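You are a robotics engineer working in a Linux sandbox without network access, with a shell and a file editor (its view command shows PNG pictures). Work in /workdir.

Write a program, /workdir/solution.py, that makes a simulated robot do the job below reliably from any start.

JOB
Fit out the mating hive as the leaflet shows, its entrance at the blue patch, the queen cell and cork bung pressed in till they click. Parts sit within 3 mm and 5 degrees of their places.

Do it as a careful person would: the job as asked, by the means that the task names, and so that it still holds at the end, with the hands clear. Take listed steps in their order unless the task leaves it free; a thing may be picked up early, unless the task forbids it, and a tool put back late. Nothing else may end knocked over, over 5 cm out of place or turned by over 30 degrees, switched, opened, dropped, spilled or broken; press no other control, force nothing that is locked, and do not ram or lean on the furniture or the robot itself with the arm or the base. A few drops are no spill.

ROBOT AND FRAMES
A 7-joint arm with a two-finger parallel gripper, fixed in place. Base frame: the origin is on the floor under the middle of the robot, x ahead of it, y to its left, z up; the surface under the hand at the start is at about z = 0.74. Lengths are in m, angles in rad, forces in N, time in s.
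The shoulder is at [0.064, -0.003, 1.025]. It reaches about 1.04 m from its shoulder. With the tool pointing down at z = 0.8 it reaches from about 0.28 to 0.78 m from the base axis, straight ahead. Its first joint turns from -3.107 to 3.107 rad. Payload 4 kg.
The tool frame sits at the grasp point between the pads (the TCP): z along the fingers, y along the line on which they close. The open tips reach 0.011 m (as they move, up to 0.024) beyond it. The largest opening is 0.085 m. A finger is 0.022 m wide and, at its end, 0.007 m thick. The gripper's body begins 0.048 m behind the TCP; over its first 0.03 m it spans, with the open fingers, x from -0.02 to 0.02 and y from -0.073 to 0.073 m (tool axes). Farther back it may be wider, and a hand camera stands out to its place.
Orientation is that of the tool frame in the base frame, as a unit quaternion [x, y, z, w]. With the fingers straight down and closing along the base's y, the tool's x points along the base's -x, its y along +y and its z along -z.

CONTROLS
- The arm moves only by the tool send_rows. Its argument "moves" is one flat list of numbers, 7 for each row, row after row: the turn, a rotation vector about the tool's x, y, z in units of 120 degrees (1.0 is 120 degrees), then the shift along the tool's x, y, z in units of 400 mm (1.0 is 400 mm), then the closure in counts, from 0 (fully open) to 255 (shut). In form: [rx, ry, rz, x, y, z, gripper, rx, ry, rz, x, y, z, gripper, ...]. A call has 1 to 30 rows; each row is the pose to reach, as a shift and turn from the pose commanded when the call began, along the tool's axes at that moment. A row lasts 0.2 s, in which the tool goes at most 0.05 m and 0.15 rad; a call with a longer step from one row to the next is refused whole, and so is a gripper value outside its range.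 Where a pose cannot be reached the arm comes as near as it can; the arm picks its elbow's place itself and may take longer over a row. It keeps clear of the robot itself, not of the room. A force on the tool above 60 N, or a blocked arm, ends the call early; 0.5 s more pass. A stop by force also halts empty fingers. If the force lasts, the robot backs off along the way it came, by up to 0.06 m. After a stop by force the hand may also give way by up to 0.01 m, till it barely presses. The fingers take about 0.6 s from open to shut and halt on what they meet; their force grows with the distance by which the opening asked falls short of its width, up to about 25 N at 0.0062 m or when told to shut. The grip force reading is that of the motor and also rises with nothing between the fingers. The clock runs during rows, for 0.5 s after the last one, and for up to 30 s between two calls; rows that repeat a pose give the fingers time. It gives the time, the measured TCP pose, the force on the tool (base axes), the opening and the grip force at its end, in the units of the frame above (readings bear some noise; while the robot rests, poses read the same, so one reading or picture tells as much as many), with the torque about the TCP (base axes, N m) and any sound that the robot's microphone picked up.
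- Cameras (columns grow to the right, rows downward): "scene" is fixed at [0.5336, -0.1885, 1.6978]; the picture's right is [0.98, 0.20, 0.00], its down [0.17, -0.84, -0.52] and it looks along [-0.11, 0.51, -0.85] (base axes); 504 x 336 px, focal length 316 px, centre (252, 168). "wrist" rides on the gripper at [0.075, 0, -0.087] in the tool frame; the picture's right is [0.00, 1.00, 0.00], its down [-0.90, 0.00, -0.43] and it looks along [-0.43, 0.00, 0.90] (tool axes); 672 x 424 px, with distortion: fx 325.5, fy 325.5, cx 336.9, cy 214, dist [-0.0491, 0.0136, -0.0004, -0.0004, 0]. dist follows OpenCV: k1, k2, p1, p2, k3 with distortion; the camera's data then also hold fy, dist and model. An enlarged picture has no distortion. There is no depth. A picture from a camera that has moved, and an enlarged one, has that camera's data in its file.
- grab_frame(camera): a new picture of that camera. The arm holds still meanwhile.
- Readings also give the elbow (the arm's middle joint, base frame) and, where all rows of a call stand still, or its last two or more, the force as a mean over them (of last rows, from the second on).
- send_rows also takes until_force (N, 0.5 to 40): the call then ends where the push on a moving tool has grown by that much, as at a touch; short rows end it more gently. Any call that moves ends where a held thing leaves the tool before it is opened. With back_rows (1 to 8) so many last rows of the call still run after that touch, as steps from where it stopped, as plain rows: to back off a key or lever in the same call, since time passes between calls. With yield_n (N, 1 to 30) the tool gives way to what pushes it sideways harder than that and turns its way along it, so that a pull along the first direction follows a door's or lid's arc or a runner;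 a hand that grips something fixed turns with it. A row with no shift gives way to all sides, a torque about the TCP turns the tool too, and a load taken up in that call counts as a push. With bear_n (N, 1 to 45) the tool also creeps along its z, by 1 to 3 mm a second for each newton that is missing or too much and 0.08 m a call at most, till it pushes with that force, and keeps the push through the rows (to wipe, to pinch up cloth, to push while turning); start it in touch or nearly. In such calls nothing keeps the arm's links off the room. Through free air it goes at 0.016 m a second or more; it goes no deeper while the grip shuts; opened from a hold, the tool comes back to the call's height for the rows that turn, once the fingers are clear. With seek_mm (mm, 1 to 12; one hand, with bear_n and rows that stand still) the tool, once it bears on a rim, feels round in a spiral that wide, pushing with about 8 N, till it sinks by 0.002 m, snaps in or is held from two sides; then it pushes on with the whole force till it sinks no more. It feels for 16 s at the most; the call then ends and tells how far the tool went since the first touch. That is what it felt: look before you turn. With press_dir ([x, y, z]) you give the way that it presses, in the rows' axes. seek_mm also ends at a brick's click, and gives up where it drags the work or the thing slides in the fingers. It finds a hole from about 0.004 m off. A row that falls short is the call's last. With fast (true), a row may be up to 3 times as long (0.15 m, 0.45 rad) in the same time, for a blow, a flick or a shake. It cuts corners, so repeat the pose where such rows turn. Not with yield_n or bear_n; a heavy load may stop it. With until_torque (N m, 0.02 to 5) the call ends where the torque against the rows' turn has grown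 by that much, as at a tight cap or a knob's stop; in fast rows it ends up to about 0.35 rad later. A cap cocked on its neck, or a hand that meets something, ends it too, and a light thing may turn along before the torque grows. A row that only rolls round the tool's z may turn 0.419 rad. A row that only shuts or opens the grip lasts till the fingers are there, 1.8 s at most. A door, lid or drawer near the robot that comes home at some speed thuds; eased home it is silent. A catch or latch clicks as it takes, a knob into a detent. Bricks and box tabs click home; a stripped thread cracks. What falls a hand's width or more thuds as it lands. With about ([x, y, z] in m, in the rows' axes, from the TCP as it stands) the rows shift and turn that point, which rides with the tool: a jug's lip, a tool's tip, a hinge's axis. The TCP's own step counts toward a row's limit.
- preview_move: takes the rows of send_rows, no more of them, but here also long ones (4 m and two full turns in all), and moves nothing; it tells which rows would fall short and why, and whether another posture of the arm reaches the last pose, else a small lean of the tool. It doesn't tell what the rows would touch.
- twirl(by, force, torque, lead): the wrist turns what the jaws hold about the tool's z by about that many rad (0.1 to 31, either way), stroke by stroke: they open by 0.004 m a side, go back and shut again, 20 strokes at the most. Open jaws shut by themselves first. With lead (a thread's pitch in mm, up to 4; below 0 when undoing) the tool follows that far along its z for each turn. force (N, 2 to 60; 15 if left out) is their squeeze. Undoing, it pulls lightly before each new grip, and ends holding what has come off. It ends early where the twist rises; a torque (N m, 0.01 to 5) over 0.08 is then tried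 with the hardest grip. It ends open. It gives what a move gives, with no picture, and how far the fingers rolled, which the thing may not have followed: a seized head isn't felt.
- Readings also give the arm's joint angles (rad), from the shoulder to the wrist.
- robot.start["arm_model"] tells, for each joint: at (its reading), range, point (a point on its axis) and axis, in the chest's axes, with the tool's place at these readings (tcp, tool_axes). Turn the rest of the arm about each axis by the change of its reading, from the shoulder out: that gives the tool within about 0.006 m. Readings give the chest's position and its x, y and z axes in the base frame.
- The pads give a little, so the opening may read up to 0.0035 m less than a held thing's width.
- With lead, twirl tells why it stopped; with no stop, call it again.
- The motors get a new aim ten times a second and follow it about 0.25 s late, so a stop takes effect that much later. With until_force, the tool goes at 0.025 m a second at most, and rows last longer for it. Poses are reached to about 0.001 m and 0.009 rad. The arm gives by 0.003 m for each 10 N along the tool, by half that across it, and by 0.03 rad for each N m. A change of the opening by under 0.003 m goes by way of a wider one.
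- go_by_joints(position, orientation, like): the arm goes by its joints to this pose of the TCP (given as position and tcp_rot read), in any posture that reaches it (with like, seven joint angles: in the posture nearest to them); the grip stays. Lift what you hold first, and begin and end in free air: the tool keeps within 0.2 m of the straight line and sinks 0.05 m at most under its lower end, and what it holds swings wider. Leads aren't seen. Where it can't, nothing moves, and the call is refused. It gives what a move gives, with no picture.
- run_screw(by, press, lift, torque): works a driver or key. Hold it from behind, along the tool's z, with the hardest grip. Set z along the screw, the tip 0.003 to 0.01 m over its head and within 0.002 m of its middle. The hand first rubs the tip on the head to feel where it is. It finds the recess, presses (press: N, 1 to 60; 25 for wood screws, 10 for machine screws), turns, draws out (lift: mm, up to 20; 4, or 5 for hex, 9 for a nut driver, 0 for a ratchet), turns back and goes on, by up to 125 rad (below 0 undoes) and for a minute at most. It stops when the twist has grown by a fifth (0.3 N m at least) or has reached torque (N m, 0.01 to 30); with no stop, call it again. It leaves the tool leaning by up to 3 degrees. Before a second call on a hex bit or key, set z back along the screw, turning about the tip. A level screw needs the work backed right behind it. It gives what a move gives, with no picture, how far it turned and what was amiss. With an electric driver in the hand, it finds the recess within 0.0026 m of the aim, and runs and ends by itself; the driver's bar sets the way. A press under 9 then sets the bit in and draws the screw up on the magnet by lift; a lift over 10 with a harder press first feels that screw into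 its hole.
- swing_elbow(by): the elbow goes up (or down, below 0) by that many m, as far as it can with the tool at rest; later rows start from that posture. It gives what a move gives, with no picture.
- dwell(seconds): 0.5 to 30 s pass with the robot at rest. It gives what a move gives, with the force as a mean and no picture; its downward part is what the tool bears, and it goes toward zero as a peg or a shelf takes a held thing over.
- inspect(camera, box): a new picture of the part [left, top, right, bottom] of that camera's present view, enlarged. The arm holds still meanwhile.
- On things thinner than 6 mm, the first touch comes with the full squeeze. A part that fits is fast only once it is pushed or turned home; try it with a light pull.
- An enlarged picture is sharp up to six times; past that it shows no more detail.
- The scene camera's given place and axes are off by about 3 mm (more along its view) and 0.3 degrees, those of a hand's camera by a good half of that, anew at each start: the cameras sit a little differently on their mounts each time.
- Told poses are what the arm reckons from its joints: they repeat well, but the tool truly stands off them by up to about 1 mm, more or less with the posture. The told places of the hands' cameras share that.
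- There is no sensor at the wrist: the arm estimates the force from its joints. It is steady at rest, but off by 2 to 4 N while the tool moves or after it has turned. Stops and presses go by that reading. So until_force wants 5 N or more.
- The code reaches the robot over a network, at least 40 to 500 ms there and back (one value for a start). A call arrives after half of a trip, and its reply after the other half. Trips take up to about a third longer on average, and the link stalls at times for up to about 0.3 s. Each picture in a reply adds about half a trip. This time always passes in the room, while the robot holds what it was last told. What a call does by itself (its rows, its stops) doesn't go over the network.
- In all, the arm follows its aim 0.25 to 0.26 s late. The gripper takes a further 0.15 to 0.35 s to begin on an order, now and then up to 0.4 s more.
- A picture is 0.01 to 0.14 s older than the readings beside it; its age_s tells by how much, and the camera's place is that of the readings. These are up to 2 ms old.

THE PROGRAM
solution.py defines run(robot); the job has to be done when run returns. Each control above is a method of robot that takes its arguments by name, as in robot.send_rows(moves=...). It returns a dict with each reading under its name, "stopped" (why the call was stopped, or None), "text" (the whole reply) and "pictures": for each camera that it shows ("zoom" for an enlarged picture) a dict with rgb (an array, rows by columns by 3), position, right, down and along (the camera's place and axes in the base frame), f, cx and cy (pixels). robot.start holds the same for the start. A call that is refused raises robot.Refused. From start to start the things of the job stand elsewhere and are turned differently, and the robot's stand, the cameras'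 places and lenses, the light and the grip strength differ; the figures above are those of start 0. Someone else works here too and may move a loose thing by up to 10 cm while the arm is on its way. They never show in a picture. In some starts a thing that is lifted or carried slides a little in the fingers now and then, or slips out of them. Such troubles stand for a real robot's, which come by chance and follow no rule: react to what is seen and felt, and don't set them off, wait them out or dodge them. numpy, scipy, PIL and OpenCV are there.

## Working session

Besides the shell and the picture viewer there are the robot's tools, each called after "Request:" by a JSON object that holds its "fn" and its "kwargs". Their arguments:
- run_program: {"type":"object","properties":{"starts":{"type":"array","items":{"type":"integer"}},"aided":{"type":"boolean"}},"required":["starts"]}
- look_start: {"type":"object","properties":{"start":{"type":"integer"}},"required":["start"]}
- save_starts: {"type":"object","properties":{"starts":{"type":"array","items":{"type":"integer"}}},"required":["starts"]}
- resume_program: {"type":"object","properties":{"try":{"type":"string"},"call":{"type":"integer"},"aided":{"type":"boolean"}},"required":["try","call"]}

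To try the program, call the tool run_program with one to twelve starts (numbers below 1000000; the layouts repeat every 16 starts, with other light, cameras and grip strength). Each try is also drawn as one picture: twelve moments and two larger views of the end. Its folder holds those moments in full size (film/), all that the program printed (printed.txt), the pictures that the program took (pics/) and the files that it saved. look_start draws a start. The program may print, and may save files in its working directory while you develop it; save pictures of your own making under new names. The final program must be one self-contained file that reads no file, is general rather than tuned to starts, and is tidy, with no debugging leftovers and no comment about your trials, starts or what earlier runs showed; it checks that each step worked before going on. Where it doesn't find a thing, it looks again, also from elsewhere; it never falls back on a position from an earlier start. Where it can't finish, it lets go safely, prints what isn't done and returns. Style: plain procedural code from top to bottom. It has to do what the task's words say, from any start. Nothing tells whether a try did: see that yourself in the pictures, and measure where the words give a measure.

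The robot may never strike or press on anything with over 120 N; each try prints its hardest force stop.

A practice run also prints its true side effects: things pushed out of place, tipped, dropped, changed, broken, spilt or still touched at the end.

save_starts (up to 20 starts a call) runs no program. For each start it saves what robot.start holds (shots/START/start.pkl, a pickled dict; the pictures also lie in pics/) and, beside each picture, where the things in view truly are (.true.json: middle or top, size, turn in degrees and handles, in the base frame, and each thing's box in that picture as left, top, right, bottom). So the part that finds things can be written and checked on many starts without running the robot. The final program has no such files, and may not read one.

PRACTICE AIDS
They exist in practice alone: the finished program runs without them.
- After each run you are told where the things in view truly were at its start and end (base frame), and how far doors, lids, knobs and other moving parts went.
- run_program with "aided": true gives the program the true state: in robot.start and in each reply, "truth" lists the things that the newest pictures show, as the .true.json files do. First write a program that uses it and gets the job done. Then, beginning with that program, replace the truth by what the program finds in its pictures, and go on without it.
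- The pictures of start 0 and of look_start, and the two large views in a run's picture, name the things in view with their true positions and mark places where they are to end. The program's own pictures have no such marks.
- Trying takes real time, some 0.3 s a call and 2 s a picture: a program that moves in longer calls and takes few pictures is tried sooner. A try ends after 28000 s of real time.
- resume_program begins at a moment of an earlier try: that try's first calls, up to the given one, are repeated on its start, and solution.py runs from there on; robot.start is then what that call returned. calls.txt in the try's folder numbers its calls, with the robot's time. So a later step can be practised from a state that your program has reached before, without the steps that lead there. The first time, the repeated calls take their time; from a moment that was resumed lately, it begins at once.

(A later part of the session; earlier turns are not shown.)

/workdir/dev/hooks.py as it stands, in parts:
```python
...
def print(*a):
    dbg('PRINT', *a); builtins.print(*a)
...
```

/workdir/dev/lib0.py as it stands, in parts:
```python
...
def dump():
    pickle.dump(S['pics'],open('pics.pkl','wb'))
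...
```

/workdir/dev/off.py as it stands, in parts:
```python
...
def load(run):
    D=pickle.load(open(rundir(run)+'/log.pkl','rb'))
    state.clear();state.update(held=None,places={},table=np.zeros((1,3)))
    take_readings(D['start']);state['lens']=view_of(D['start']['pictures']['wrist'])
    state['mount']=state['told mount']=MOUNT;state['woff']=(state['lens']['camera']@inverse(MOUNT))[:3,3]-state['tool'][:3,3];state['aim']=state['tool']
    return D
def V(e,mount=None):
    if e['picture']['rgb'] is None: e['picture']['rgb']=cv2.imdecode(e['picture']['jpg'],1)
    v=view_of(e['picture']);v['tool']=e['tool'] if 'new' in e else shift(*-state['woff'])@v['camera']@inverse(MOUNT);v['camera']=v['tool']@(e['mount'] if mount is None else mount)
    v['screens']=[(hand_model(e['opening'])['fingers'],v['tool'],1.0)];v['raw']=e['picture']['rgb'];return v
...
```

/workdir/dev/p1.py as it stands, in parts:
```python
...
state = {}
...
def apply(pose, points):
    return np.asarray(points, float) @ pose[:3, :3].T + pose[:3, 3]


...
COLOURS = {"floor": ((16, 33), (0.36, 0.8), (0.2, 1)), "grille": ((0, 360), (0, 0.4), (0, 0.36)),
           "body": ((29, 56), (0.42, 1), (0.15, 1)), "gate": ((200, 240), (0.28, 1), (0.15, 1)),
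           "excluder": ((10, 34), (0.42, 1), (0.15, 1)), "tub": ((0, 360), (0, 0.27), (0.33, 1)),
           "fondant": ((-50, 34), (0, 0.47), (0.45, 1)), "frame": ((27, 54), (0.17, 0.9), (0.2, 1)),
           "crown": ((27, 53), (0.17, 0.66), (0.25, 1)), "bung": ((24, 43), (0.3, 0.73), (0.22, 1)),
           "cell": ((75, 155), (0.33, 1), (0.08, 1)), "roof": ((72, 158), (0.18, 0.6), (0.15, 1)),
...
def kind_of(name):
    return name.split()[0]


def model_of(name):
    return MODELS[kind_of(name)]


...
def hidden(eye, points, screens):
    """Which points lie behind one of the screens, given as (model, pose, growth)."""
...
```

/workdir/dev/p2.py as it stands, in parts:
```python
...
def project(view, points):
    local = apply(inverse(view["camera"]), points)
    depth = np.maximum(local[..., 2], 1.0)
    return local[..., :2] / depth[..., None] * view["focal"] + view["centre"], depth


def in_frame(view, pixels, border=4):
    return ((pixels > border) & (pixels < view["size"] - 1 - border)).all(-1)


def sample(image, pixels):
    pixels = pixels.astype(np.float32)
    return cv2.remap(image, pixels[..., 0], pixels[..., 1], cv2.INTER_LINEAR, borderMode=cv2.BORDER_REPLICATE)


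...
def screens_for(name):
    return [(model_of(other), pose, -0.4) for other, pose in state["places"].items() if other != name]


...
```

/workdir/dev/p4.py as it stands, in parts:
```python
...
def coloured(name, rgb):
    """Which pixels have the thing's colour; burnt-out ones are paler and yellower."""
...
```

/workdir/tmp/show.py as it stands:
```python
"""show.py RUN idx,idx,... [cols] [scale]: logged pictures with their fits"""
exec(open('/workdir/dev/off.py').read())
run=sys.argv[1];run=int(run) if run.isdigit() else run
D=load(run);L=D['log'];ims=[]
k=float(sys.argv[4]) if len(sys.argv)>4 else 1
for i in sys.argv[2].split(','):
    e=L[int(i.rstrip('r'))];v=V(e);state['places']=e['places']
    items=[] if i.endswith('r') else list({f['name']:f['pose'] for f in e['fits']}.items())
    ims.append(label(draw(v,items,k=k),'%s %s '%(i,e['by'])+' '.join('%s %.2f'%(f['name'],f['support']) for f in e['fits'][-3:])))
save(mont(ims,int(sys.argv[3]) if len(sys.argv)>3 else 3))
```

```bash
cd /workdir; export OMP_NUM_THREADS=1 OPENBLAS_NUM_THREADS=1; grep -n "wide\|seen " runs/025_start114/dev.txt | cut -c1-150 | head -40; python3 tmp/show.py 025_start114 56r,62r,110r,111r 2
```

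```text
38:[105 189s p27]   wide grille 0.47 3.9
39:[105 189s p27]   wide cell 0.44 0.5
42:[110 196s p28]  seen grille [-0.1  0.4  0.2] [-0.1   0.09 -0.04] 0.79 joints [ 50.  26.  18. 136. -24.  20.  69.]
53:[140 263s p32]   wide body 0.59 0.7
54:[140 263s p32]   wide roof 0.8 0.3
55:[144 270s p33]  seen body [0.  0.7 0.1] [ 0.18 -0.1   0.02] 0.59 joints [ 48.  38.  19.  86. -13.  58.  67.]
68:[176 318s p37]   wide tub 0.67 0.7
69:[176 318s p37]   wide fondant 0.77 0.3
70:[180 323s p38]  seen gate [-0.4  0.   0.3] [-0.03  0.   -0.02] 0.9 joints [ 24.  25.  21. 129. -14.  45.   8.]
86:[221 399s p43]   wide crown 0.37 0.3
89:[226 405s p44]  seen excluder [0.9 0.3 0.1] [ 0.64 -0.37  0.11] 0.66 joints [-35.  47.  14.  67. -13.  70.  50.]
100:[258 459s p48]   wide crown 0.77 0.7
101:[258 459s p48]   wide tub 0.75 0.3
102:[258 459s p48]   wide fondant 0.62 0.4
103:[258 459s p48]   wide bung 0.64 0.6
104:[262 464s p49]  seen tub [-0.1 -0.  -0. ] [-0.09  0.02  0.02] 0.76 joints [-12.  12.  13. 135.  -5.  33.  30.]
119:[309 538s p53]   wide fondant 0.77 0.3
120:[309 538s p53]   wide bung 0.63 0.5
121:[309 538s p53]   wide cell 0.48 0.5
122:[313 543s p54]  seen fondant [0.1 0.1 0. ] [-0.05 -0.04  0.02] 0.64 joints [ -3.  15.   6. 133.  -3.  32.  17.]
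135:[349 593s p59]  seen frame 1 [0.3 0.1 0.1] [ 0.06  0.07 -0.  ] 0.51 joints [-16.  33.   8.  96.  -5.  51.  25.]
146:[380 637s p63]   wide crown 0.25 0.3
162:[541 919s p112]  seen frame 2 [0.2 0.1 0.1] [0.11 0.04 0.01] 0.0 joints [-17.  35.  12.  93.  -8.  52.  32.]
```

View /workdir/tmp/a.png

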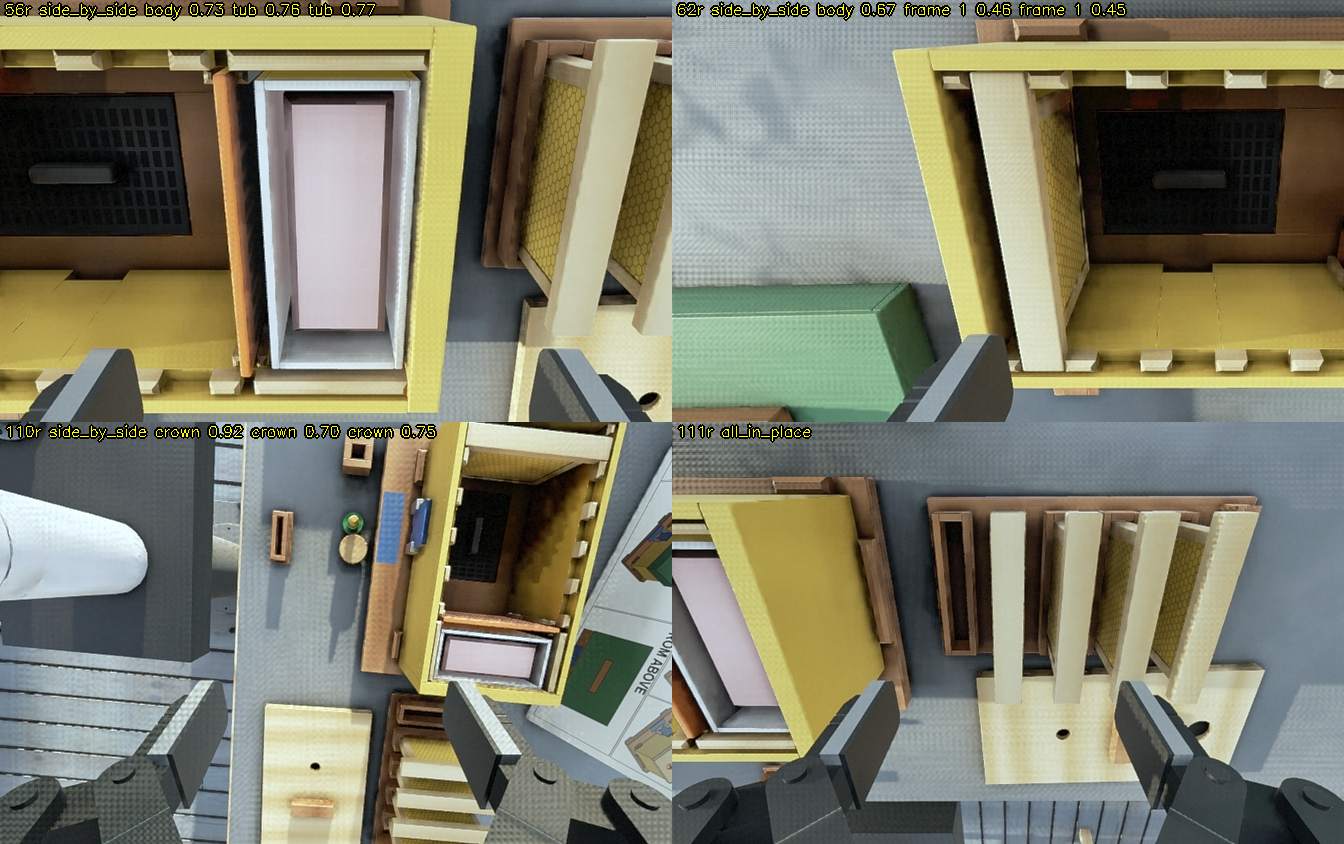

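```bash
cd /workdir; grep -n -A8 "^COLOURS" dev/p1.py; sed -n '/^def view_of/,/^def visible_dots/p' dev/p2.py
```

```text
280:COLOURS = {"floor": ((16, 33), (0.36, 0.8), (0.2, 1)), "grille": ((0, 360), (0, 0.4), (0, 0.36)),
281-           "body": ((29, 56), (0.42, 1), (0.15, 1)), "gate": ((200, 240), (0.28, 1), (0.15, 1)),
282-           "excluder": ((10, 34), (0.42, 1), (0.15, 1)), "tub": ((0, 360), (0, 0.27), (0.33, 1)),
283-           "fondant": ((-50, 34), (0, 0.47), (0.45, 1)), "frame": ((27, 54), (0.17, 0.9), (0.2, 1)),
284-           "crown": ((27, 53), (0.17, 0.66), (0.25, 1)), "bung": ((24, 43), (0.3, 0.73), (0.22, 1)),
285-           "cell": ((75, 155), (0.33, 1), (0.08, 1)), "roof": ((72, 158), (0.18, 0.6), (0.15, 1)),
286-           "combs": ((20, 54), (0.17, 0.9), (0.2, 1)), "block": ((12, 34), (0.4, 1), (0.08, 1))}
287:COLOURS["gatehead"] = COLOURS["gate"]
288-
289-
290-def kind_of(name):
291-    return name.split()[0]
292-
293-
294-def model_of(name):
295-    return MODELS[kind_of(name)]
def view_of(picture):
    """A picture without distortion, with the pose that its camera is told to have."""
    rgb, focal = np.ascontiguousarray(picture["rgb"]), picture["f"]
    centre = np.array([picture["cx"], picture["cy"]]) - 0.5
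    if picture.get("dist") is not None:
        lens = np.array([[focal, 0, centre[0]], [0, focal, centre[1]], [0, 0, 1]])
        rgb = cv2.undistort(rgb, lens, np.array(picture["dist"], float))
    told = shift(*(np.array(picture["position"]) * 1000))
    told[:3, :3] = Rotation.from_matrix(np.array([picture["right"], picture["down"], picture["along"]]).T).as_matrix()
    smooth = cv2.GaussianBlur(rgb.astype(np.float32), (0, 0), 0.8)
    return {"rgb": smooth, "focal": focal, "centre": centre, "size": np.array(rgb.shape[1::-1]),
            "camera": told, "screens": []}


def project(view, points):
    local = apply(inverse(view["camera"]), points)
    depth = np.maximum(local[..., 2], 1.0)
    return local[..., :2] / depth[..., None] * view["focal"] + view["centre"], depth


def in_frame(view, pixels, border=4):
    return ((pixels > border) & (pixels < view["size"] - 1 - border)).all(-1)


def sample(image, pixels):
    pixels = pixels.astype(np.float32)
    return cv2.remap(image, pixels[..., 0], pixels[..., 1], cv2.INTER_LINEAR, borderMode=cv2.BORDER_REPLICATE)


def snap(points=None, margin=12.0):
    """A picture from the hand, enlarged round the given points."""
    lens = dict(state["lens"], camera=state["tool"] @ state["mount"])
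    size, half, middle = lens["size"], lens["size"] / 2, lens["size"] / 2
    if points is not None:
        pixels, depth = project(lens, points)
        spare = (margin * lens["focal"] / depth)[:, None]
        low, high = (pixels - spare).min(0).clip(0, size), (pixels + spare).max(0).clip(0, size)
        half = size / 2 * np.clip(((high - low) / size).max(), 0.22, 1.0)
        middle = np.clip((low + high) / 2, half, size - half)
    corners = [int(round(value)) for value in (*(middle - half), *(middle + half))]
    order("dwell", seconds=0.5)
    view = view_of(state["robot"].inspect(camera="wrist", box=corners)["pictures"]["zoom"])
    state["tool"][:3, :3] = (view["camera"] @ inverse(MOUNT))[:3, :3]
    view["tool"] = state["tool"]
    view["camera"] = view["tool"] @ state["mount"]
    view["screens"] = [(hand_model(state["opening"])["fingers"], view["tool"], 1.0)]
    return view


def screens_for(name):
    return [(model_of(other), pose, -0.4) for other, pose in state["places"].items() if other != name]


def visible_dots(name, pose, view, screens):
```

```bash
cd /workdir; export OMP_NUM_THREADS=1 OPENBLAS_NUM_THREADS=1; cat dev/hooks.py; ls runs | tr '\n' ' '; sed -n '/^def fit/,/^def solve_mount/p' dev/p2.py
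```

```text
# ---- development hooks
import pickle, builtins, traceback
LOG = []
TRUTH = {}
class Spy:
    def __init__(s, robot): s.r = robot; s.start = robot.start; s.Refused = robot.Refused; s.n = 0; s.last = None
    def __getattr__(s, k):
        def call(**kw):
            s.n += 1
            try: r = getattr(s.r, k)(**kw); s.last = r
            except s.Refused as e:
                s.n -= 1; dbg('REFUSED', k, e); raise
            if 'clock' in r: TRUTH['clock'] = r['clock']
            if r.get('truth'): TRUTH['now'] = r['truth']
            extra = [l for l in r['text'].split('\n') if l.split(':')[0] not in ('clock','position','tcp_rot','wrist_force','torque','opening','grip_force','joint angles','elbow','chest position','chest axes',"joints allow a turn about the tool's z of")]
            extra = [l for l in extra if 'as much as was asked' not in l and 'mean' not in l[:40]]
            if extra and k not in ('inspect', 'grab_frame'): dbg('   >>', k, extra)
            return r
        return call
def dbg(*a):
    with open('dev.txt', 'a') as f: builtins.print('[%s %.0fs p%d]' % (getattr(state.get('robot'), 'n', ''), TRUTH.get('clock', 0), len(LOG) - 1), *a, file=f)
def print(*a):
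    dbg('PRINT', *a); builtins.print(*a)
_snap = snap
def snap(*a, **k):
    v = _snap(*a, **k); r = state['robot'].last
    import sys
    LOG.append(dict(new=1, n=state['robot'].n, picture=dict(r['pictures']['zoom'], rgb=None, jpg=cv2.imencode('.jpg', r['pictures']['zoom']['rgb'], [cv2.IMWRITE_JPEG_QUALITY, 98, cv2.IMWRITE_JPEG_SAMPLING_FACTOR, cv2.IMWRITE_JPEG_SAMPLING_FACTOR_444])[1]), clock=TRUTH.get('clock'), truth=r.get('truth'), tool=v['tool'], mount=state['mount'], opening=state['opening'],
                    places=dict(state['places']), done=list(state['done']), held=state['held'], by=sys._getframe(1).f_code.co_name, fits=[]))
    v['id'] = len(LOG) - 1
    return v
_fit = fit
def fit(name, pose, views, spread, pivot=None, screens=None):
    out = _fit(name, pose, views, spread, pivot, screens)
    if LOG: LOG[-1]['fits'].append(dict(name=name, start=pose, views=[v.get('id') for v in views], spread=spread, pivot=pivot, pose=out[0], support=out[1]))
    return out
def brief(T): return '%s %s' % (np.round(T[:3, 3], 1), np.round(rotation_of(T), 2))
_run = run
def run(robot):
    np.set_printoptions(suppress=True, precision=2, linewidth=200)
    try: _run(Spy(robot))
    except Exception: builtins.print(traceback.format_exc())
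    finally:
        import resource; u = resource.getrusage(0); dbg('USAGE', u.ru_maxrss // 1024, 'MB', round(u.ru_utime), 's cpu')
        pickle.dump(dict(log=LOG, start=dict(robot.start), places=state.get('places'), mount=state.get('mount')), open('log.pkl', 'wb'))
002_start1 003_start0 004_start0 005_start2 006_start2 007_start15 008_start2 008_start4 009_start16 009_start17 009_start18 009_start19 009_start20 009_start21 009_start22 009_start23 010_start24 010_start25 010_start26 010_start27 010_start28 010_start29 010_start30 010_start31 011_start27 012_start27 013_start22 013_start27 014_start32 014_start34 015_start33 015_start35 015_start36 015_start37 015_start38 015_start39 015_start42 015_start47 016_start49 016_start51 016_start52 016_start53 016_start54 016_start55 016_start58 016_start63 017_start13 018_start64 018_start65 018_start66 018_start67 018_start68 018_start69 018_start70 018_start71 018_start72 018_start73 018_start74 018_start77 019_start67 020_start67 021_start80 021_start81 021_start82 021_start83 022_start70 023_start84 023_start85 023_start86 023_start87 023_start88 023_start89 023_start90 023_start91 023_start92 023_start93 023_start94 023_start95 024_start100 024_start101 024_start102 024_start103 024_start104 024_start105 024_start106 024_start107 024_start96 024_start97 024_start98 024_start99 025_start108 025_start109 025_start110 025_start111 025_start112 025_start113 025_start114 025_start115 025_start116 025_start117 025_start86 025_start95 def fit(name, pose, views, spread, pivot=None, screens=None):
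    """Fit a thing's edges to the views.

    spread is how far the pose may be off: along and about the axes of the pivot.
    Gives the pose, the share of its edges that were found, and its firmness.
    """
    spread = np.maximum(np.array(spread, float), 1e-3)
    shape = model_of(name)
    pivot = shift(*apply(pose, shape["middle"])) if pivot is None else pivot
    screens = screens_for(name) if screens is None else screens
    trust = shape["spacing"] / 20
    widest = max(spread[:3].max(), np.radians(spread[3:].max()) * shape["size"] / 2)
    starts = np.random.default_rng(0).normal(size=(80, 6)) * np.linspace(0, 1.6, 80)[:, None] ** 0.5
    total, support, firmness = np.zeros(6), 0.0, np.eye(6)
    for moves, reach, first_blur in ((starts, 3.0, 0.3 * widest), (0.15 * starts[::4], 0.6, 0.05 * widest),
                                     (starts[:1], 0.1, 0.0)):
        dots = [(view, *visible_dots(name, pose, view, screens)) for view in views]
        profiles = [edge_profiles(name, *seen, pivot, spread, reach) for seen in dots if len(seen[1]) > 5]
        if not profiles:
            return pose, 0.0, firmness
        if shape["plain"]:
            balance(profiles)
        blurs = [first_blur * 0.6 ** k for k in range(8) if first_blur * 0.6 ** k > 0.3] + [0.25]
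        move, support, firmness = pull_to_edges(profiles, moves, -total, blurs, trust)
        total = total + move
        moved = pivot @ shift(*(move * spread)[:3]) @ turn(*(move * spread)[3:])
        pose, pivot = moved @ inverse(pivot) @ pose, moved
    return pose, support, firmness / np.outer(spread, spread)


def solve_mount(views, hive):
```

```bash
cd /workdir; export OMP_NUM_THREADS=1 OPENBLAS_NUM_THREADS=1; cat > tmp/col.py <<'E'
exec(open('/workdir/dev/off.py').read())
out=[]
for run in sorted(glob.glob('runs/01[568]_*')+glob.glob('runs/02[1345]_*')):
    try: D=load(run)
    except Exception as ex: print(run,ex);continue
    for i,e in enumerate(D['log']):
        if e.get('by') not in ('confirm','take','all_in_place') or not e['fits']: continue
        v=V(e);state['places']=e['places']
        for n in {f['name'] for f in e['fits']}:
            if kind_of(n) not in COLOURS: continue
            fs=[f for f in e['fits'] if f['name']==n and f['views']==[i]]
            if not fs: continue
            f=max(fs,key=lambda f:f['support']) if e['by']=='confirm' else fs[0]
            if f['support']<0.5: continue
            pts=apply(f['pose'],model_of(n)['filling']);px=project(v,pts)[0];sh=in_frame(v,px)
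            try: sh[sh]=~hidden(v['camera'][:3,3],pts[sh],v['screens']+screens_for(n))
            except KeyError: continue
            if sh.mean()<0.4: continue
            out.append((run,i,e['by'],kind_of(n),sample(v['rgb'],px[None,sh])[0]))
pickle.dump(out,open('tmp/col.pkl','wb'));print(len(out))
E
time python3 tmp/col.py
cat > tmp/col2.py <<'E'
exec(open('/workdir/dev/off.py').read())
out=pickle.load(open('tmp/col.pkl','rb'))
for k in COLOURS:
    rows=[]
    for run,i,by,n,rgb in out:
        if n!=k: continue
        hsv=cv2.cvtColor(rgb[None]/255,cv2.COLOR_RGB2HSV)[0];hsv[:,0]=(hsv[:,0]+120*(k=='fondant'))%360-120*(k=='fondant')
        rows.append((coloured(n,rgb[None]).mean(),run[5:],i,np.median(hsv,0)))
    if not rows: continue
    rows.sort(key=lambda r:r[0]);M=np.array([r[3] for r in rows])
    print(k,len(rows),COLOURS[k],'H',np.percentile(M[:,0],[0,2,50,98,100]).round(),'S',np.percentile(M[:,1],[0,2,50,98,100]),'V',np.percentile(M[:,2],[0,2,50,98,100]))
    print('    ',' | '.join('%.2f %s:%d %s'%r for r in rows[:4] if r[0]<0.7))
E
python3 tmp/col2.py
```

```text
runs/015_start33 [Errno 2] No such file or directory: 'runs/015_start33/log.pkl'
runs/015_start35 [Errno 2] No such file or directory: 'runs/015_start35/log.pkl'
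runs/015_start36 [Errno 2] No such file or directory: 'runs/015_start36/log.pkl'
runs/015_start37 [Errno 2] No such file or directory: 'runs/015_start37/log.pkl'
runs/015_start38 [Errno 2] No such file or directory: 'runs/015_start38/log.pkl'
runs/015_start42 [Errno 2] No such file or directory: 'runs/015_start42/log.pkl'
runs/015_start47 [Errno 2] No such file or directory: 'runs/015_start47/log.pkl'
3008
floor 61 ((16, 33), (0.36, 0.8), (0.2, 1)) H [21. 22. 24. 28. 30.] S [0.42 0.47 0.58 0.64 0.65] V [0.38 0.39 0.57 0.79 0.83]
     
grille 140 ((0, 360), (0, 0.4), (0, 0.36)) H [ 13.  22. 217. 283. 327.] S [0.02 0.02 0.1  0.28 0.31] V [0.08 0.1  0.17 0.29 0.44]
     0.27 018_start67:52 [41.73  0.15  0.44]
body 200 ((29, 56), (0.42, 1), (0.15, 1)) H [33. 34. 38. 45. 46.] S [0.56 0.59 0.7  0.79 0.8 ] V [0.37 0.43 0.58 0.83 0.91]
     0.56 025_start114:32 [45.1   0.63  0.5 ] | 0.62 025_start114:33 [43.64  0.69  0.5 ] | 0.65 025_start114:11 [45.1   0.57  0.53]
gate 189 ((200, 240), (0.28, 1), (0.15, 1)) H [ 20.  21. 218. 224. 226.] S [0.13 0.43 0.65 0.81 0.83] V [0.11 0.26 0.46 0.74 0.8 ]
     0.00 024_start103:85 [37.52  0.13  0.29] | 0.07 015_start39:17 [20.18  0.58  0.35] | 0.14 023_start85:17 [21.98  0.68  0.32] | 0.14 024_start101:17 [21.24  0.64  0.35]
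excluder 86 ((10, 34), (0.42, 1), (0.15, 1)) H [21. 21. 26. 37. 43.] S [0.5  0.52 0.74 0.81 0.83] V [0.17 0.26 0.8  0.97 0.98]
     0.02 016_start49:88 [42.58  0.51  0.64] | 0.04 016_start49:82 [42.74  0.5   0.72] | 0.43 016_start58:88 [34.21  0.72  0.54] | 0.53 016_start52:35 [33.42  0.53  0.88]
tub 275 ((0, 360), (0, 0.27), (0.33, 1)) H [ 18.  20.  41. 222. 287.] S [0.01 0.02 0.08 0.18 0.2 ] V [0.42 0.45 0.58 0.82 0.95]
     0.43 024_start96:92 [30.98  0.19  0.46] | 0.51 024_start96:107 [29.75  0.16  0.51] | 0.52 024_start96:108 [31.34  0.18  0.55] | 0.53 024_start96:91 [29.9   0.17  0.56]
fondant 313 ((-50, 34), (0, 0.47), (0.45, 1)) H [-62. -16.  14.  40. 227.] S [0.   0.03 0.18 0.35 0.45] V [0.49 0.6  0.83 1.   1.  ]
     0.52 023_start85:39 [14.11  0.45  0.49] | 0.56 024_start103:111 [12.02  0.3   0.52] | 0.56 024_start105:83 [4.9  0.22 0.53] | 0.57 025_start116:42 [6.43 0.28 0.55]
frame 541 ((27, 54), (0.17, 0.9), (0.2, 1)) H [28. 31. 38. 46. 52.] S [0.18 0.25 0.45 0.69 0.75] V [0.24 0.29 0.65 0.91 0.99]
     0.51 018_start64:25 [27.55  0.63  0.67] | 0.56 016_start52:87 [29.58  0.63  0.61] | 0.57 018_start67:35 [30.93  0.45  0.73] | 0.58 018_start64:25 [30.2   0.75  0.31]
crown 367 ((27, 53), (0.17, 0.66), (0.25, 1)) H [31. 32. 38. 49. 57.] S [0.17 0.25 0.4  0.5  0.53] V [0.47 0.56 0.73 0.94 0.99]
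     0.19 025_start114:63 [57.35  0.23  0.81] | 0.30 025_start114:43 [56.6   0.22  0.7 ] | 0.35 025_start114:13 [56.26  0.23  0.72] | 0.45 023_start94:86 [44.33  0.17  0.82]
bung 314 ((24, 43), (0.3, 0.73), (0.22, 1)) H [27. 28. 32. 39. 44.] S [0.33 0.39 0.53 0.63 0.64] V [0.35 0.45 0.68 0.91 0.98]
     0.43 025_start114:24 [44.09  0.38  0.77]
cell 234 ((75, 155), (0.33, 1), (0.08, 1)) H [ 70. 106. 124. 136. 144.] S [0.34 0.41 0.53 0.63 0.73] V [0.16 0.23 0.52 0.76 0.8 ]
     0.46 018_start65:26 [69.65  0.56  0.36] | 0.47 016_start52:43 [118.76   0.34   0.71] | 0.48 016_start51:32 [116.54   0.69   0.19] | 0.57 018_start67:88 [119.37   0.6    0.31]
roof 186 ((72, 158), (0.18, 0.6), (0.15, 1)) H [ 56.  94. 119. 141. 148.] S [0.06 0.3  0.35 0.4  0.41] V [0.29 0.35 0.48 0.66 0.91]
     0.07 025_start113:85 [80.08  0.06  0.91] | 0.29 025_start111:118 [55.65  0.22  0.67] | 0.46 025_start95:120 [71.04  0.27  0.65]
combs 63 ((20, 54), (0.17, 0.9), (0.2, 1)) H [32. 34. 40. 56. 58.] S [0.19 0.21 0.38 0.48 0.49] V [0.62 0.64 0.79 0.93 1.  ]
     0.29 025_start114:14 [56.51  0.23  0.7 ] | 0.33 025_start114:15 [57.85  0.21  0.73] | 0.43 025_start114:19 [54.01  0.25  0.76] | 0.59 023_start94:14 [44.33  0.19  0.82]
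block 27 ((12, 34), (0.4, 1), (0.08, 1)) H [23. 23. 26. 29. 30.] S [0.48 0.49 0.55 0.61 0.63] V [0.42 0.47 0.64 0.75 0.76]
     
gatehead 12 ((200, 240), (0.28, 1), (0.15, 1)) H [209. 210. 219. 220. 220.] S [0.52 0.54 0.67 0.73 0.74] V [0.29 0.3  0.46 0.71 0.71]
     
real	0m27.795s
user	0m26.476s
sys	0m1.116s
```

```bash
cd /workdir; export OMP_NUM_THREADS=1 OPENBLAS_NUM_THREADS=1; cat > tmp/col3.py <<'E'
exec(open('/workdir/dev/off.py').read())
out=pickle.load(open('tmp/col.pkl','rb'))
ch=lambda rgb:(lambda l:np.median(l-l.mean(1,keepdims=True),0))(np.log(rgb+1))
runs=sorted({o[0] for o in out});names=['floor','body','roof','crown','frame','tub','fondant','bung','grille','gate']
C={r:{n:np.median([ch(o[4]) for o in out if o[0]==r and o[3]==n] or [[np.nan]*3],0) for n in names} for r in runs}
for r in runs:
    D=load(r);e=next(e for e in D['log'] if e.get('by')=='survey');v=V(e)
    m=np.zeros(v['size'][::-1],np.uint8)
    e=[e for e in D['log'] if e.get('by')=='survey'][2:]
    cs=[]
    for x in e:
        v=V(x);m[:]=0
        for s,p,_ in v['screens']:
            for pc in s['solids']: cv2.fillConvexPoly(m,cv2.convexHull(project(v,apply(p,pc['corners']))[0].clip(-9999,9999).astype(np.int32)),1)
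        cs.append(ch(v['rgb'][cv2.erode(m,np.ones((9,9)))>0]))
    C[r]['hand']=np.median(cs,0)
names.append('hand')
A=np.array([[C[r][n] for n in names] for r in runs]);ref=np.nanmedian(A,0);A=A-ref
B=np.stack([A[...,0]-A[...,1],A[...,2]-A[...,1]],-1)
print('raw sd',{n:np.nanstd(B[:,k],0).round(3) for k,n in enumerate(names)})
for j in (0,1,2,len(names)-1):
  for w in (0.6,1):
    print(names[j],w,ref[j].round(3),' '.join('%s %.3f %.3f|'%(n,*np.nanstd(B[:,k]-w*B[:,j],0)) for k,n in enumerate(names)))
for k,r in enumerate(runs):
    if np.nanmax(abs(B[k,:6,0]))>0.1: print(r,B[k,:,0],B[k,:,1])
pickle.dump(C,open('tmp/colC.pkl','wb'))
E
python3 tmp/col3.py
```

```text
raw sd {'floor': array([0.05, 0.06]), 'body': array([0.05, 0.08]), 'roof': array([0.05, 0.06]), 'crown': array([0.05, 0.06]), 'frame': array([0.08, 0.1 ]), 'tub': array([0.04, 0.03]), 'fondant': array([0.05, 0.03]), 'bung': array([0.06, 0.06]), 'grille': array([0.06, 0.06]), 'gate': array([0.18, 0.15]), 'hand': array([0.06, 0.07])}
floor 0.6 [ 0.42  0.01 -0.43] floor 0.021 0.024| body 0.043 0.078| roof 0.040 0.031| crown 0.021 0.037| frame 0.061 0.094| tub 0.022 0.022| fondant 0.028 0.026| bung 0.035 0.041| grille 0.043 0.043| gate 0.179 0.145| hand 0.037 0.048|
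floor 1 [ 0.42  0.01 -0.43] floor 0.000 0.000| body 0.047 0.085| roof 0.046 0.031| crown 0.019 0.039| frame 0.057 0.093| tub 0.030 0.038| fondant 0.027 0.043| bung 0.033 0.042| grille 0.044 0.048| gate 0.181 0.147| hand 0.033 0.049|
body 0.6 [ 0.48  0.24 -0.7 ] floor 0.042 0.065| body 0.022 0.032| roof 0.049 0.058| crown 0.038 0.052| frame 0.069 0.100| tub 0.035 0.046| fondant 0.039 0.049| bung 0.041 0.056| grille 0.051 0.059| gate 0.184 0.162| hand 0.049 0.068|
body 1 [ 0.48  0.24 -0.7 ] floor 0.047 0.085| body 0.000 0.000| roof 0.058 0.078| crown 0.045 0.071| frame 0.071 0.111| tub 0.047 0.073| fondant 0.044 0.076| bung 0.044 0.074| grille 0.057 0.080| gate 0.189 0.177| hand 0.053 0.087|
roof 0.6 [-0.12  0.26 -0.13] floor 0.042 0.036| body 0.051 0.074| roof 0.020 0.022| crown 0.035 0.034| frame 0.064 0.090| tub 0.021 0.021| fondant 0.045 0.023| bung 0.052 0.039| grille 0.037 0.046| gate 0.174 0.149| hand 0.039 0.044|
roof 1 [-0.12  0.26 -0.13] floor 0.046 0.031| body 0.058 0.078| roof 0.000 0.000| crown 0.040 0.032| frame 0.061 0.087| tub 0.028 0.035| fondant 0.052 0.037| bung 0.058 0.037| grille 0.032 0.051| gate 0.172 0.152| hand 0.036 0.041|
hand 0.6 [ 0.02  0.02 -0.04] floor 0.030 0.044| body 0.045 0.079| roof 0.031 0.036| crown 0.027 0.034| frame 0.062 0.094| tub 0.021 0.027| fondant 0.036 0.028| bung 0.040 0.038| grille 0.041 0.055| gate 0.176 0.152| hand 0.024 0.026|
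hand 1 [ 0.02  0.02 -0.04] floor 0.033 0.049| body 0.053 0.087| roof 0.036 0.041| crown 0.034 0.038| frame 0.062 0.096| tub 0.034 0.046| fondant 0.043 0.047| bung 0.045 0.041| grille 0.044 0.067| gate 0.176 0.158| hand 0.000 0.000|
runs/016_start53 [ 0.02  0.12  0.01  0.    0.    0.03  0.05  0.05  0.03 -0.09  0.01] [ 0.   -0.06  0.02  0.02  0.01 -0.02 -0.01 -0.01 -0.01  0.03  0.  ]
runs/016_start55 [-0.07  0.   -0.01 -0.06  0.15 -0.02 -0.07 -0.11 -0.02  0.1  -0.04] [ 0.07  0.07  0.1   0.12 -0.13  0.04  0.04  0.13  0.06 -0.03  0.1 ]
runs/016_start58 [ 0.11  0.09  0.11  0.11  0.24  0.08  0.12  0.09  0.11 -0.13  0.12] [-0.07 -0.16 -0.11 -0.07 -0.33 -0.04 -0.01 -0.07 -0.04  0.11 -0.05]
runs/018_start64 [ 0.06  0.1   0.07  0.11  0.21  0.04  0.09  0.1   0.07 -0.06  0.06] [-0.1  -0.22 -0.1  -0.09 -0.29 -0.03 -0.   -0.12 -0.03  0.09 -0.04]
runs/018_start65 [ 0.03 -0.01  0.02  0.02  0.11  0.01  0.07  0.06  0.01  0.07  0.03] [ 0.06  0.02  0.03  0.   -0.12  0.02  0.   -0.01  0.04 -0.02  0.02]
runs/018_start68 [ 0.03  0.03  0.02  0.02  0.13  0.01  0.02  0.04 -0.02 -0.    0.04] [-0.    0.06  0.02  0.01 -0.19  0.02  0.01 -0.01  0.06  0.03  0.  ]
runs/018_start70 [-0.    0.07 -0.01 -0.01  0.11 -0.01 -0.    0.02  0.01  0.05 -0.04] [ 0.08 -0.03  0.09  0.05 -0.12  0.04  0.05  0.08  0.03  0.02  0.08]
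runs/018_start71 [-0.1   0.05 -0.01 -0.07 -0.06 -0.03 -0.05 -0.06 -0.01  0.07 -0.05] [ 0.08 -0.07  0.1   0.13  0.12  0.04  0.01  0.04  0.01  0.01  0.09]
runs/018_start77 [-0.01 -0.02 -0.06  0.02  0.12 -0.03  0.    0.03 -0.11 -0.02 -0.02] [-0.01 -0.02 -0.01 -0.06 -0.26 -0.02 -0.03 -0.05  0.06 -0.05 -0.02]
runs/021_start81 [ 0.02 -0.01 -0.02  0.04  0.1   0.    0.01  0.02  0.01 -0.11 -0.01] [-0.02  0.06 -0.02 -0.08 -0.2  -0.04 -0.    0.   -0.06  0.03 -0.04]
runs/023_start92 [-0.06 -0.03  0.14 -0.     nan  0.03 -0.11 -0.07  0.08  0.14  0.01] [-0.13  0.   -0.04 -0.03   nan -0.06 -0.03 -0.03 -0.17 -0.19 -0.06]
runs/023_start94 [-0.13 -0.03 -0.06 -0.11 -0.04 -0.07 -0.1  -0.14 -0.08 -0.14 -0.1 ] [0.18 0.1  0.17 0.18 0.07 0.08 0.1  0.21 0.12 0.12 0.18]
runs/024_start100 [ 0.11  0.07  0.05  0.09  0.08  0.06  0.05  0.07  0.05 -0.09  0.08] [-0.05 -0.02 -0.05 -0.07 -0.02 -0.02 -0.04  0.    0.01  0.09 -0.05]
runs/024_start97 [-0.09 -0.03 -0.11 -0.09 -0.09 -0.09 -0.06 -0.05 -0.11 -0.08 -0.13] [ 0.05 -0.03  0.06  0.03  0.03  0.02  0.03  0.03 -0.   -0.01  0.04]
runs/024_start98 [ 0.06  0.12 -0.06  0.04  0.01  0.    0.07  0.04 -0.01 -0.38  0.  ] [-0.01 -0.07  0.04 -0.01  0.02  0.01  0.02  0.05  0.03  0.22  0.02]
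runs/025_start109 [0.06 0.12 0.06 0.06 0.05 0.07 0.04 0.03 0.14 0.29 0.07] [-0.08 -0.17 -0.04 -0.03 -0.04 -0.06 -0.04 -0.1  -0.13 -0.25  0.03]
runs/025_start110 [ 0.04  0.11  0.05  0.    0.02  0.02 -0.01  0.06  0.05 -0.11  0.08] [-0.   -0.11 -0.06 -0.03  0.   -0.03 -0.01 -0.05 -0.04  0.03 -0.07]
runs/025_start114 [-0.13 -0.09 -0.08 -0.15 -0.15 -0.12 -0.14 -0.1  -0.13 -0.13 -0.13] [0.11 0.11 0.05 0.09 0.13 0.06 0.07 0.05 0.08 0.01 0.05]
runs/025_start117 [-0.11 -0.03 -0.11 -0.1  -0.11 -0.09 -0.07 -0.08 -0.15 -0.32 -0.11] [0.09 0.08 0.09 0.1  0.13 0.06 0.05 0.07 0.12 0.2  0.05]
```

```bash
cd /workdir; export OMP_NUM_THREADS=1 OPENBLAS_NUM_THREADS=1; cat > tmp/col4.py <<'E'
exec(open('/workdir/dev/off.py').read())
out=pickle.load(open('tmp/col.pkl','rb'));C=pickle.load(open('tmp/colC.pkl','rb'))
for k in COLOURS:
    rows=[];allp=[]
    for run,i,by,n,rgb in out:
        if n!=k: continue
        g=np.exp(-0.8*(C[run]['floor']-np.array([.42,.01,-.43]))).astype(np.float32)
        state['gains']=g
        hsv=cv2.cvtColor(g*rgb[None]/255,cv2.COLOR_RGB2HSV)[0];hsv[:,0]=(hsv[:,0]+120*(k=='fondant'))%360-120*(k=='fondant')
        sh=coloured(n,rgb[None]*(1 if 'gains' in coloured.__code__.co_consts else g)).mean()
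        rows.append((sh,run[5:],i,np.median(hsv,0)))
        if sh>.3: allp.append(hsv)
    if not rows: continue
    rows.sort(key=lambda r:r[0]);M=np.array([r[3] for r in rows]);P=np.concatenate(allp)
    print(k,len(rows),COLOURS[k],'H',np.percentile(M[:,0],[0,2,50,98,100]).round(),'S',np.percentile(M[:,1],[0,2,50,98,100]),'pix H',np.percentile(P[:,0],[1,5,95,99]).round(),'S',np.percentile(P[:,1],[1,5,95,99]))
    print('    ',' | '.join('%.2f %s:%d %s'%r for r in rows[:4] if r[0]<0.7))
E
python3 tmp/col4.py
```

```text
floor 61 ((16, 33), (0.36, 0.8), (0.2, 1)) H [23. 24. 24. 26. 26.] S [0.55 0.55 0.58 0.59 0.59] pix H [ 18.  21.  29. 214.] S [0.31 0.52 0.68 0.78]
     
grille 140 ((0, 360), (0, 0.4), (0, 0.36)) H [ 14.  19. 215. 274. 319.] S [0.03 0.03 0.07 0.21 0.24] pix H [  5.  20. 321. 354.] S [0.01 0.02 0.22 0.31]
     0.27 018_start67:52 [45.78  0.16  0.44]
body 200 ((29, 56), (0.42, 1), (0.15, 1)) H [34. 35. 38. 42. 45.] S [0.61 0.63 0.69 0.77 0.79] pix H [19. 30. 49. 52.] S [0.27 0.4  0.9  0.94]
     
gate 189 ((200, 240), (0.28, 1), (0.15, 1)) H [ 21.  22. 218. 225. 228.] S [0.1  0.44 0.64 0.82 0.85] pix H [ 18. 210. 228. 255.] S [0.25 0.42 0.79 0.86]
     0.00 024_start103:85 [28.73  0.1   0.29] | 0.08 015_start39:17 [21.    0.58  0.35] | 0.14 023_start85:17 [23.3   0.65  0.31] | 0.14 024_start101:26 [22.23  0.62  0.36]
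excluder 86 ((10, 34), (0.42, 1), (0.15, 1)) H [18. 23. 26. 39. 40.] S [0.54 0.55 0.74 0.8  0.8 ] pix H [18. 22. 32. 37.] S [0.31 0.48 0.8  0.82]
     0.02 016_start49:88 [40.15  0.56  0.67] | 0.03 016_start58:88 [38.54  0.67  0.5 ] | 0.04 016_start49:82 [40.31  0.56  0.75] | 0.05 016_start58:89 [38.05  0.7   0.48]
tub 275 ((0, 360), (0, 0.27), (0.33, 1)) H [ 15.  26.  48. 283. 304.] S [0.02 0.03 0.07 0.17 0.25] pix H [  5.  18. 313. 353.] S [0.01 0.02 0.32 0.48]
     0.43 024_start96:92 [29.69  0.14  0.45] | 0.45 023_start92:30 [270.8    0.11   0.77] | 0.50 016_start55:29 [35.56  0.1   0.7 ] | 0.50 024_start96:108 [27.62  0.14  0.54]
fondant 313 ((-50, 34), (0, 0.47), (0.45, 1)) H [-63.  -8.  15.  31.  55.] S [0.   0.09 0.18 0.36 0.4 ] pix H [-19.  -5.  28.  43.] S [0.05 0.11 0.38 0.48]
     0.01 025_start115:49 [24.93  0.13  1.03] | 0.03 016_start55:29 [19.06  0.18  1.05] | 0.04 016_start55:16 [16.95  0.18  1.04] | 0.09 025_start115:16 [14.08  0.18  1.02]
frame 541 ((27, 54), (0.17, 0.9), (0.2, 1)) H [28. 32. 38. 43. 48.] S [0.24 0.3  0.44 0.67 0.72] pix H [28. 32. 43. 46.] S [0.25 0.3  0.85 0.9 ]
     0.31 025_start115:75 [38.13  0.3   1.03] | 0.54 018_start64:25 [28.49  0.58  0.63] | 0.56 016_start52:87 [28.04  0.65  0.63] | 0.57 023_start94:39 [36.92  0.42  1.01]
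crown 367 ((27, 53), (0.17, 0.66), (0.25, 1)) H [28. 32. 38. 43. 44.] S [0.3  0.33 0.39 0.46 0.48] pix H [22. 24. 43. 46.] S [0.21 0.28 0.58 0.65]
     0.33 025_start115:69 [38.32  0.33  1.02] | 0.37 023_start94:39 [37.17  0.36  1.02] | 0.41 016_start55:13 [37.44  0.35  1.01] | 0.47 025_start115:92 [37.82  0.35  1.01]
bung 314 ((24, 43), (0.3, 0.73), (0.22, 1)) H [29. 30. 33. 37. 39.] S [0.42 0.45 0.53 0.6  0.62] pix H [23. 29. 37. 39.] S [0.42 0.45 0.62 0.79]
     0.18 016_start55:19 [34.81  0.45  1.03]
cell 234 ((75, 155), (0.33, 1), (0.08, 1)) H [ 71. 107. 124. 130. 132.] S [0.33 0.38 0.54 0.63 0.72] pix H [ 32.  39. 130. 133.] S [0.31 0.4  0.7  0.79]
     0.47 016_start51:32 [118.15   0.69   0.19] | 0.47 016_start52:43 [112.67   0.33   0.7 ] | 0.47 018_start65:26 [71.5   0.57  0.37] | 0.56 023_start84:44 [105.14   0.34   0.63]
roof 186 ((72, 158), (0.18, 0.6), (0.15, 1)) H [ 53.  96. 119. 131. 134.] S [0.14 0.27 0.34 0.38 0.4 ] pix H [ 24.  28. 132. 136.] S [0.24 0.29 0.55 0.65]
     0.07 025_start113:85 [52.54  0.14  0.94] | 0.44 025_start111:118 [72.28  0.22  0.68] | 0.51 025_start95:120 [78.03  0.24  0.65] | 0.64 023_start92:26 [87.69  0.27  0.64]
combs 63 ((20, 54), (0.17, 0.9), (0.2, 1)) H [34. 35. 40. 43. 44.] S [0.32 0.33 0.39 0.42 0.43] pix H [12. 21. 44. 46.] S [0.22 0.27 0.83 0.89]
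     
block 27 ((12, 34), (0.4, 1), (0.08, 1)) H [22. 24. 26. 28. 29.] S [0.53 0.53 0.56 0.58 0.58] pix H [  4.  16. 210. 352.] S [0.02 0.06 0.61 0.71]
     
gatehead 12 ((200, 240), (0.28, 1), (0.15, 1)) H [211. 211. 218. 220. 220.] S [0.55 0.55 0.65 0.73 0.73] pix H [209. 211. 222. 225.] S [0.47 0.53 0.74 0.76]
     
```

```bash
cd /workdir; export OMP_NUM_THREADS=1 OPENBLAS_NUM_THREADS=1; grep -n "p8[3-9]\]" runs/025_start113/dev.txt | cut -c1-200; grep -h "FIND AGAIN\|LOST\|UNWIND" runs/025_start1{08,09,10,11,13,15,16,17}/dev.txt -H | cut -c1-140; python3 tmp/show.py 025_start113 85r,86r 2
```

```text
182:[509 763s p84]   steady floor [ 0.2 -0.2  0.4] [0.   0.   0.04] 0.88 2
183:[509 763s p84] SEATED crown [0.1 0.5 0.2] [ 0.12 -0.1   0.07] [0.87] (0.8805970149253731, np.float64(0.84))
184:[510 763s p84] leaflet 0.34 [ 72. 227. -30.] [-0. -0. -3.]
185:[510 763s p84] PLAN cell {'pose': '[-13.1  -0.   11.2] [ 61.56   0.   169.14]', 'width': 24, 'cost': np.float64(59.60926138543896), 'name': 'cell', 'source': '[307.7 355.4 778.1] [ -40.21 -175.44 
186:[514 792s p85]   wide roof 0.07 1.3
187:[514 792s p85] FIND AGAIN roof [113.4 562.5 739.9] [ -0.1    0.02 135.51]
runs/025_start109/dev.txt:[83 171s p21] FIND AGAIN grille [276.5 323.7 739.6] [ -0.05   0.09 -46.25]
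runs/025_start109/dev.txt:[356 622s p66] LOST frame 1 [442.6 483.6 823.2] [  0.08   0.08 -44.97] hive [-99.4  -0.2  53.4] [0.04 0.12 0.17] f
runs/025_start109/dev.txt:[357 624s p66] FIND AGAIN frame 1 [442.6 483.6 823.2] [  0.08   0.08 -44.97]
runs/025_start109/dev.txt:[572 962s p106] LOST crown [588.7 256.3 890.9] [ -0.17   0.   -43.08] hive [164.  -57.2 120.9] [-0.13 -0.05  1.85]
runs/025_start109/dev.txt:[573 964s p106] FIND AGAIN crown [588.7 256.3 890.9] [ -0.17   0.   -43.08]
runs/025_start109/dev.txt:[732 1214s p137] FIND AGAIN roof [151.7 519.1 739.7] [ -0.04   0.09 135.01]
runs/025_start109/dev.txt:[788 1301s p152] LOST roof [158.3 600.8 775.7] [  0.     0.14 132.1 ] hive [-383.9 -117.1    5.9] [ -0.06   0.12 1
runs/025_start109/dev.txt:[789 1302s p152] FIND AGAIN roof [158.3 600.8 775.7] [  0.     0.14 132.1 ]
runs/025_start110/dev.txt:[176 374s p34] FIND AGAIN fondant [630.5 329.3 740.4] [ -0.67   0.25 -59.97]
runs/025_start111/dev.txt:[473 841s p77] LOST frame 5 [658.2 196.7 782.9] [ -0.08   0.08 -44.87] hive [354.9   1.   13.1] [0.11 0.03 0.26] f
runs/025_start111/dev.txt:[474 843s p77] FIND AGAIN frame 5 [658.2 196.7 782.9] [ -0.08   0.08 -44.87]
runs/025_start111/dev.txt:[568 1008s p99] FIND AGAIN crown [608.2 -19.5 739.9] [  0.16   0.07 140.75]
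runs/025_start111/dev.txt:[652 1172s p118] FIND AGAIN roof [ 47.5 545.5 739.6] [ -0.22  -0.09 -44.47]
runs/025_start111/dev.txt:[713 1285s p132] FIND AGAIN cell [580.3   5.6 752.3] [-46.76 -80.73 -46.72]
runs/025_start113/dev.txt:[514 792s p85] FIND AGAIN roof [113.4 562.5 739.9] [ -0.1    0.02 135.51]
runs/025_start113/dev.txt:[578 898s p100] FIND AGAIN cell [647.2  33.1 752.4] [-76.6   63.87  76.68]
runs/025_start115/dev.txt:[136 257s p29] FIND AGAIN bung [290.1 398.2 740.6] [ 0.01  0.05 60.17]
runs/025_start115/dev.txt:[603 1014s p105] FIND AGAIN cell [526.7 164.6 752. ] [ 61.49 -73.8   61.82]
runs/025_start117/dev.txt:[184 340s p34] UNWIND [  56.   31.   83.   74.  -31.  101. -160.]
```

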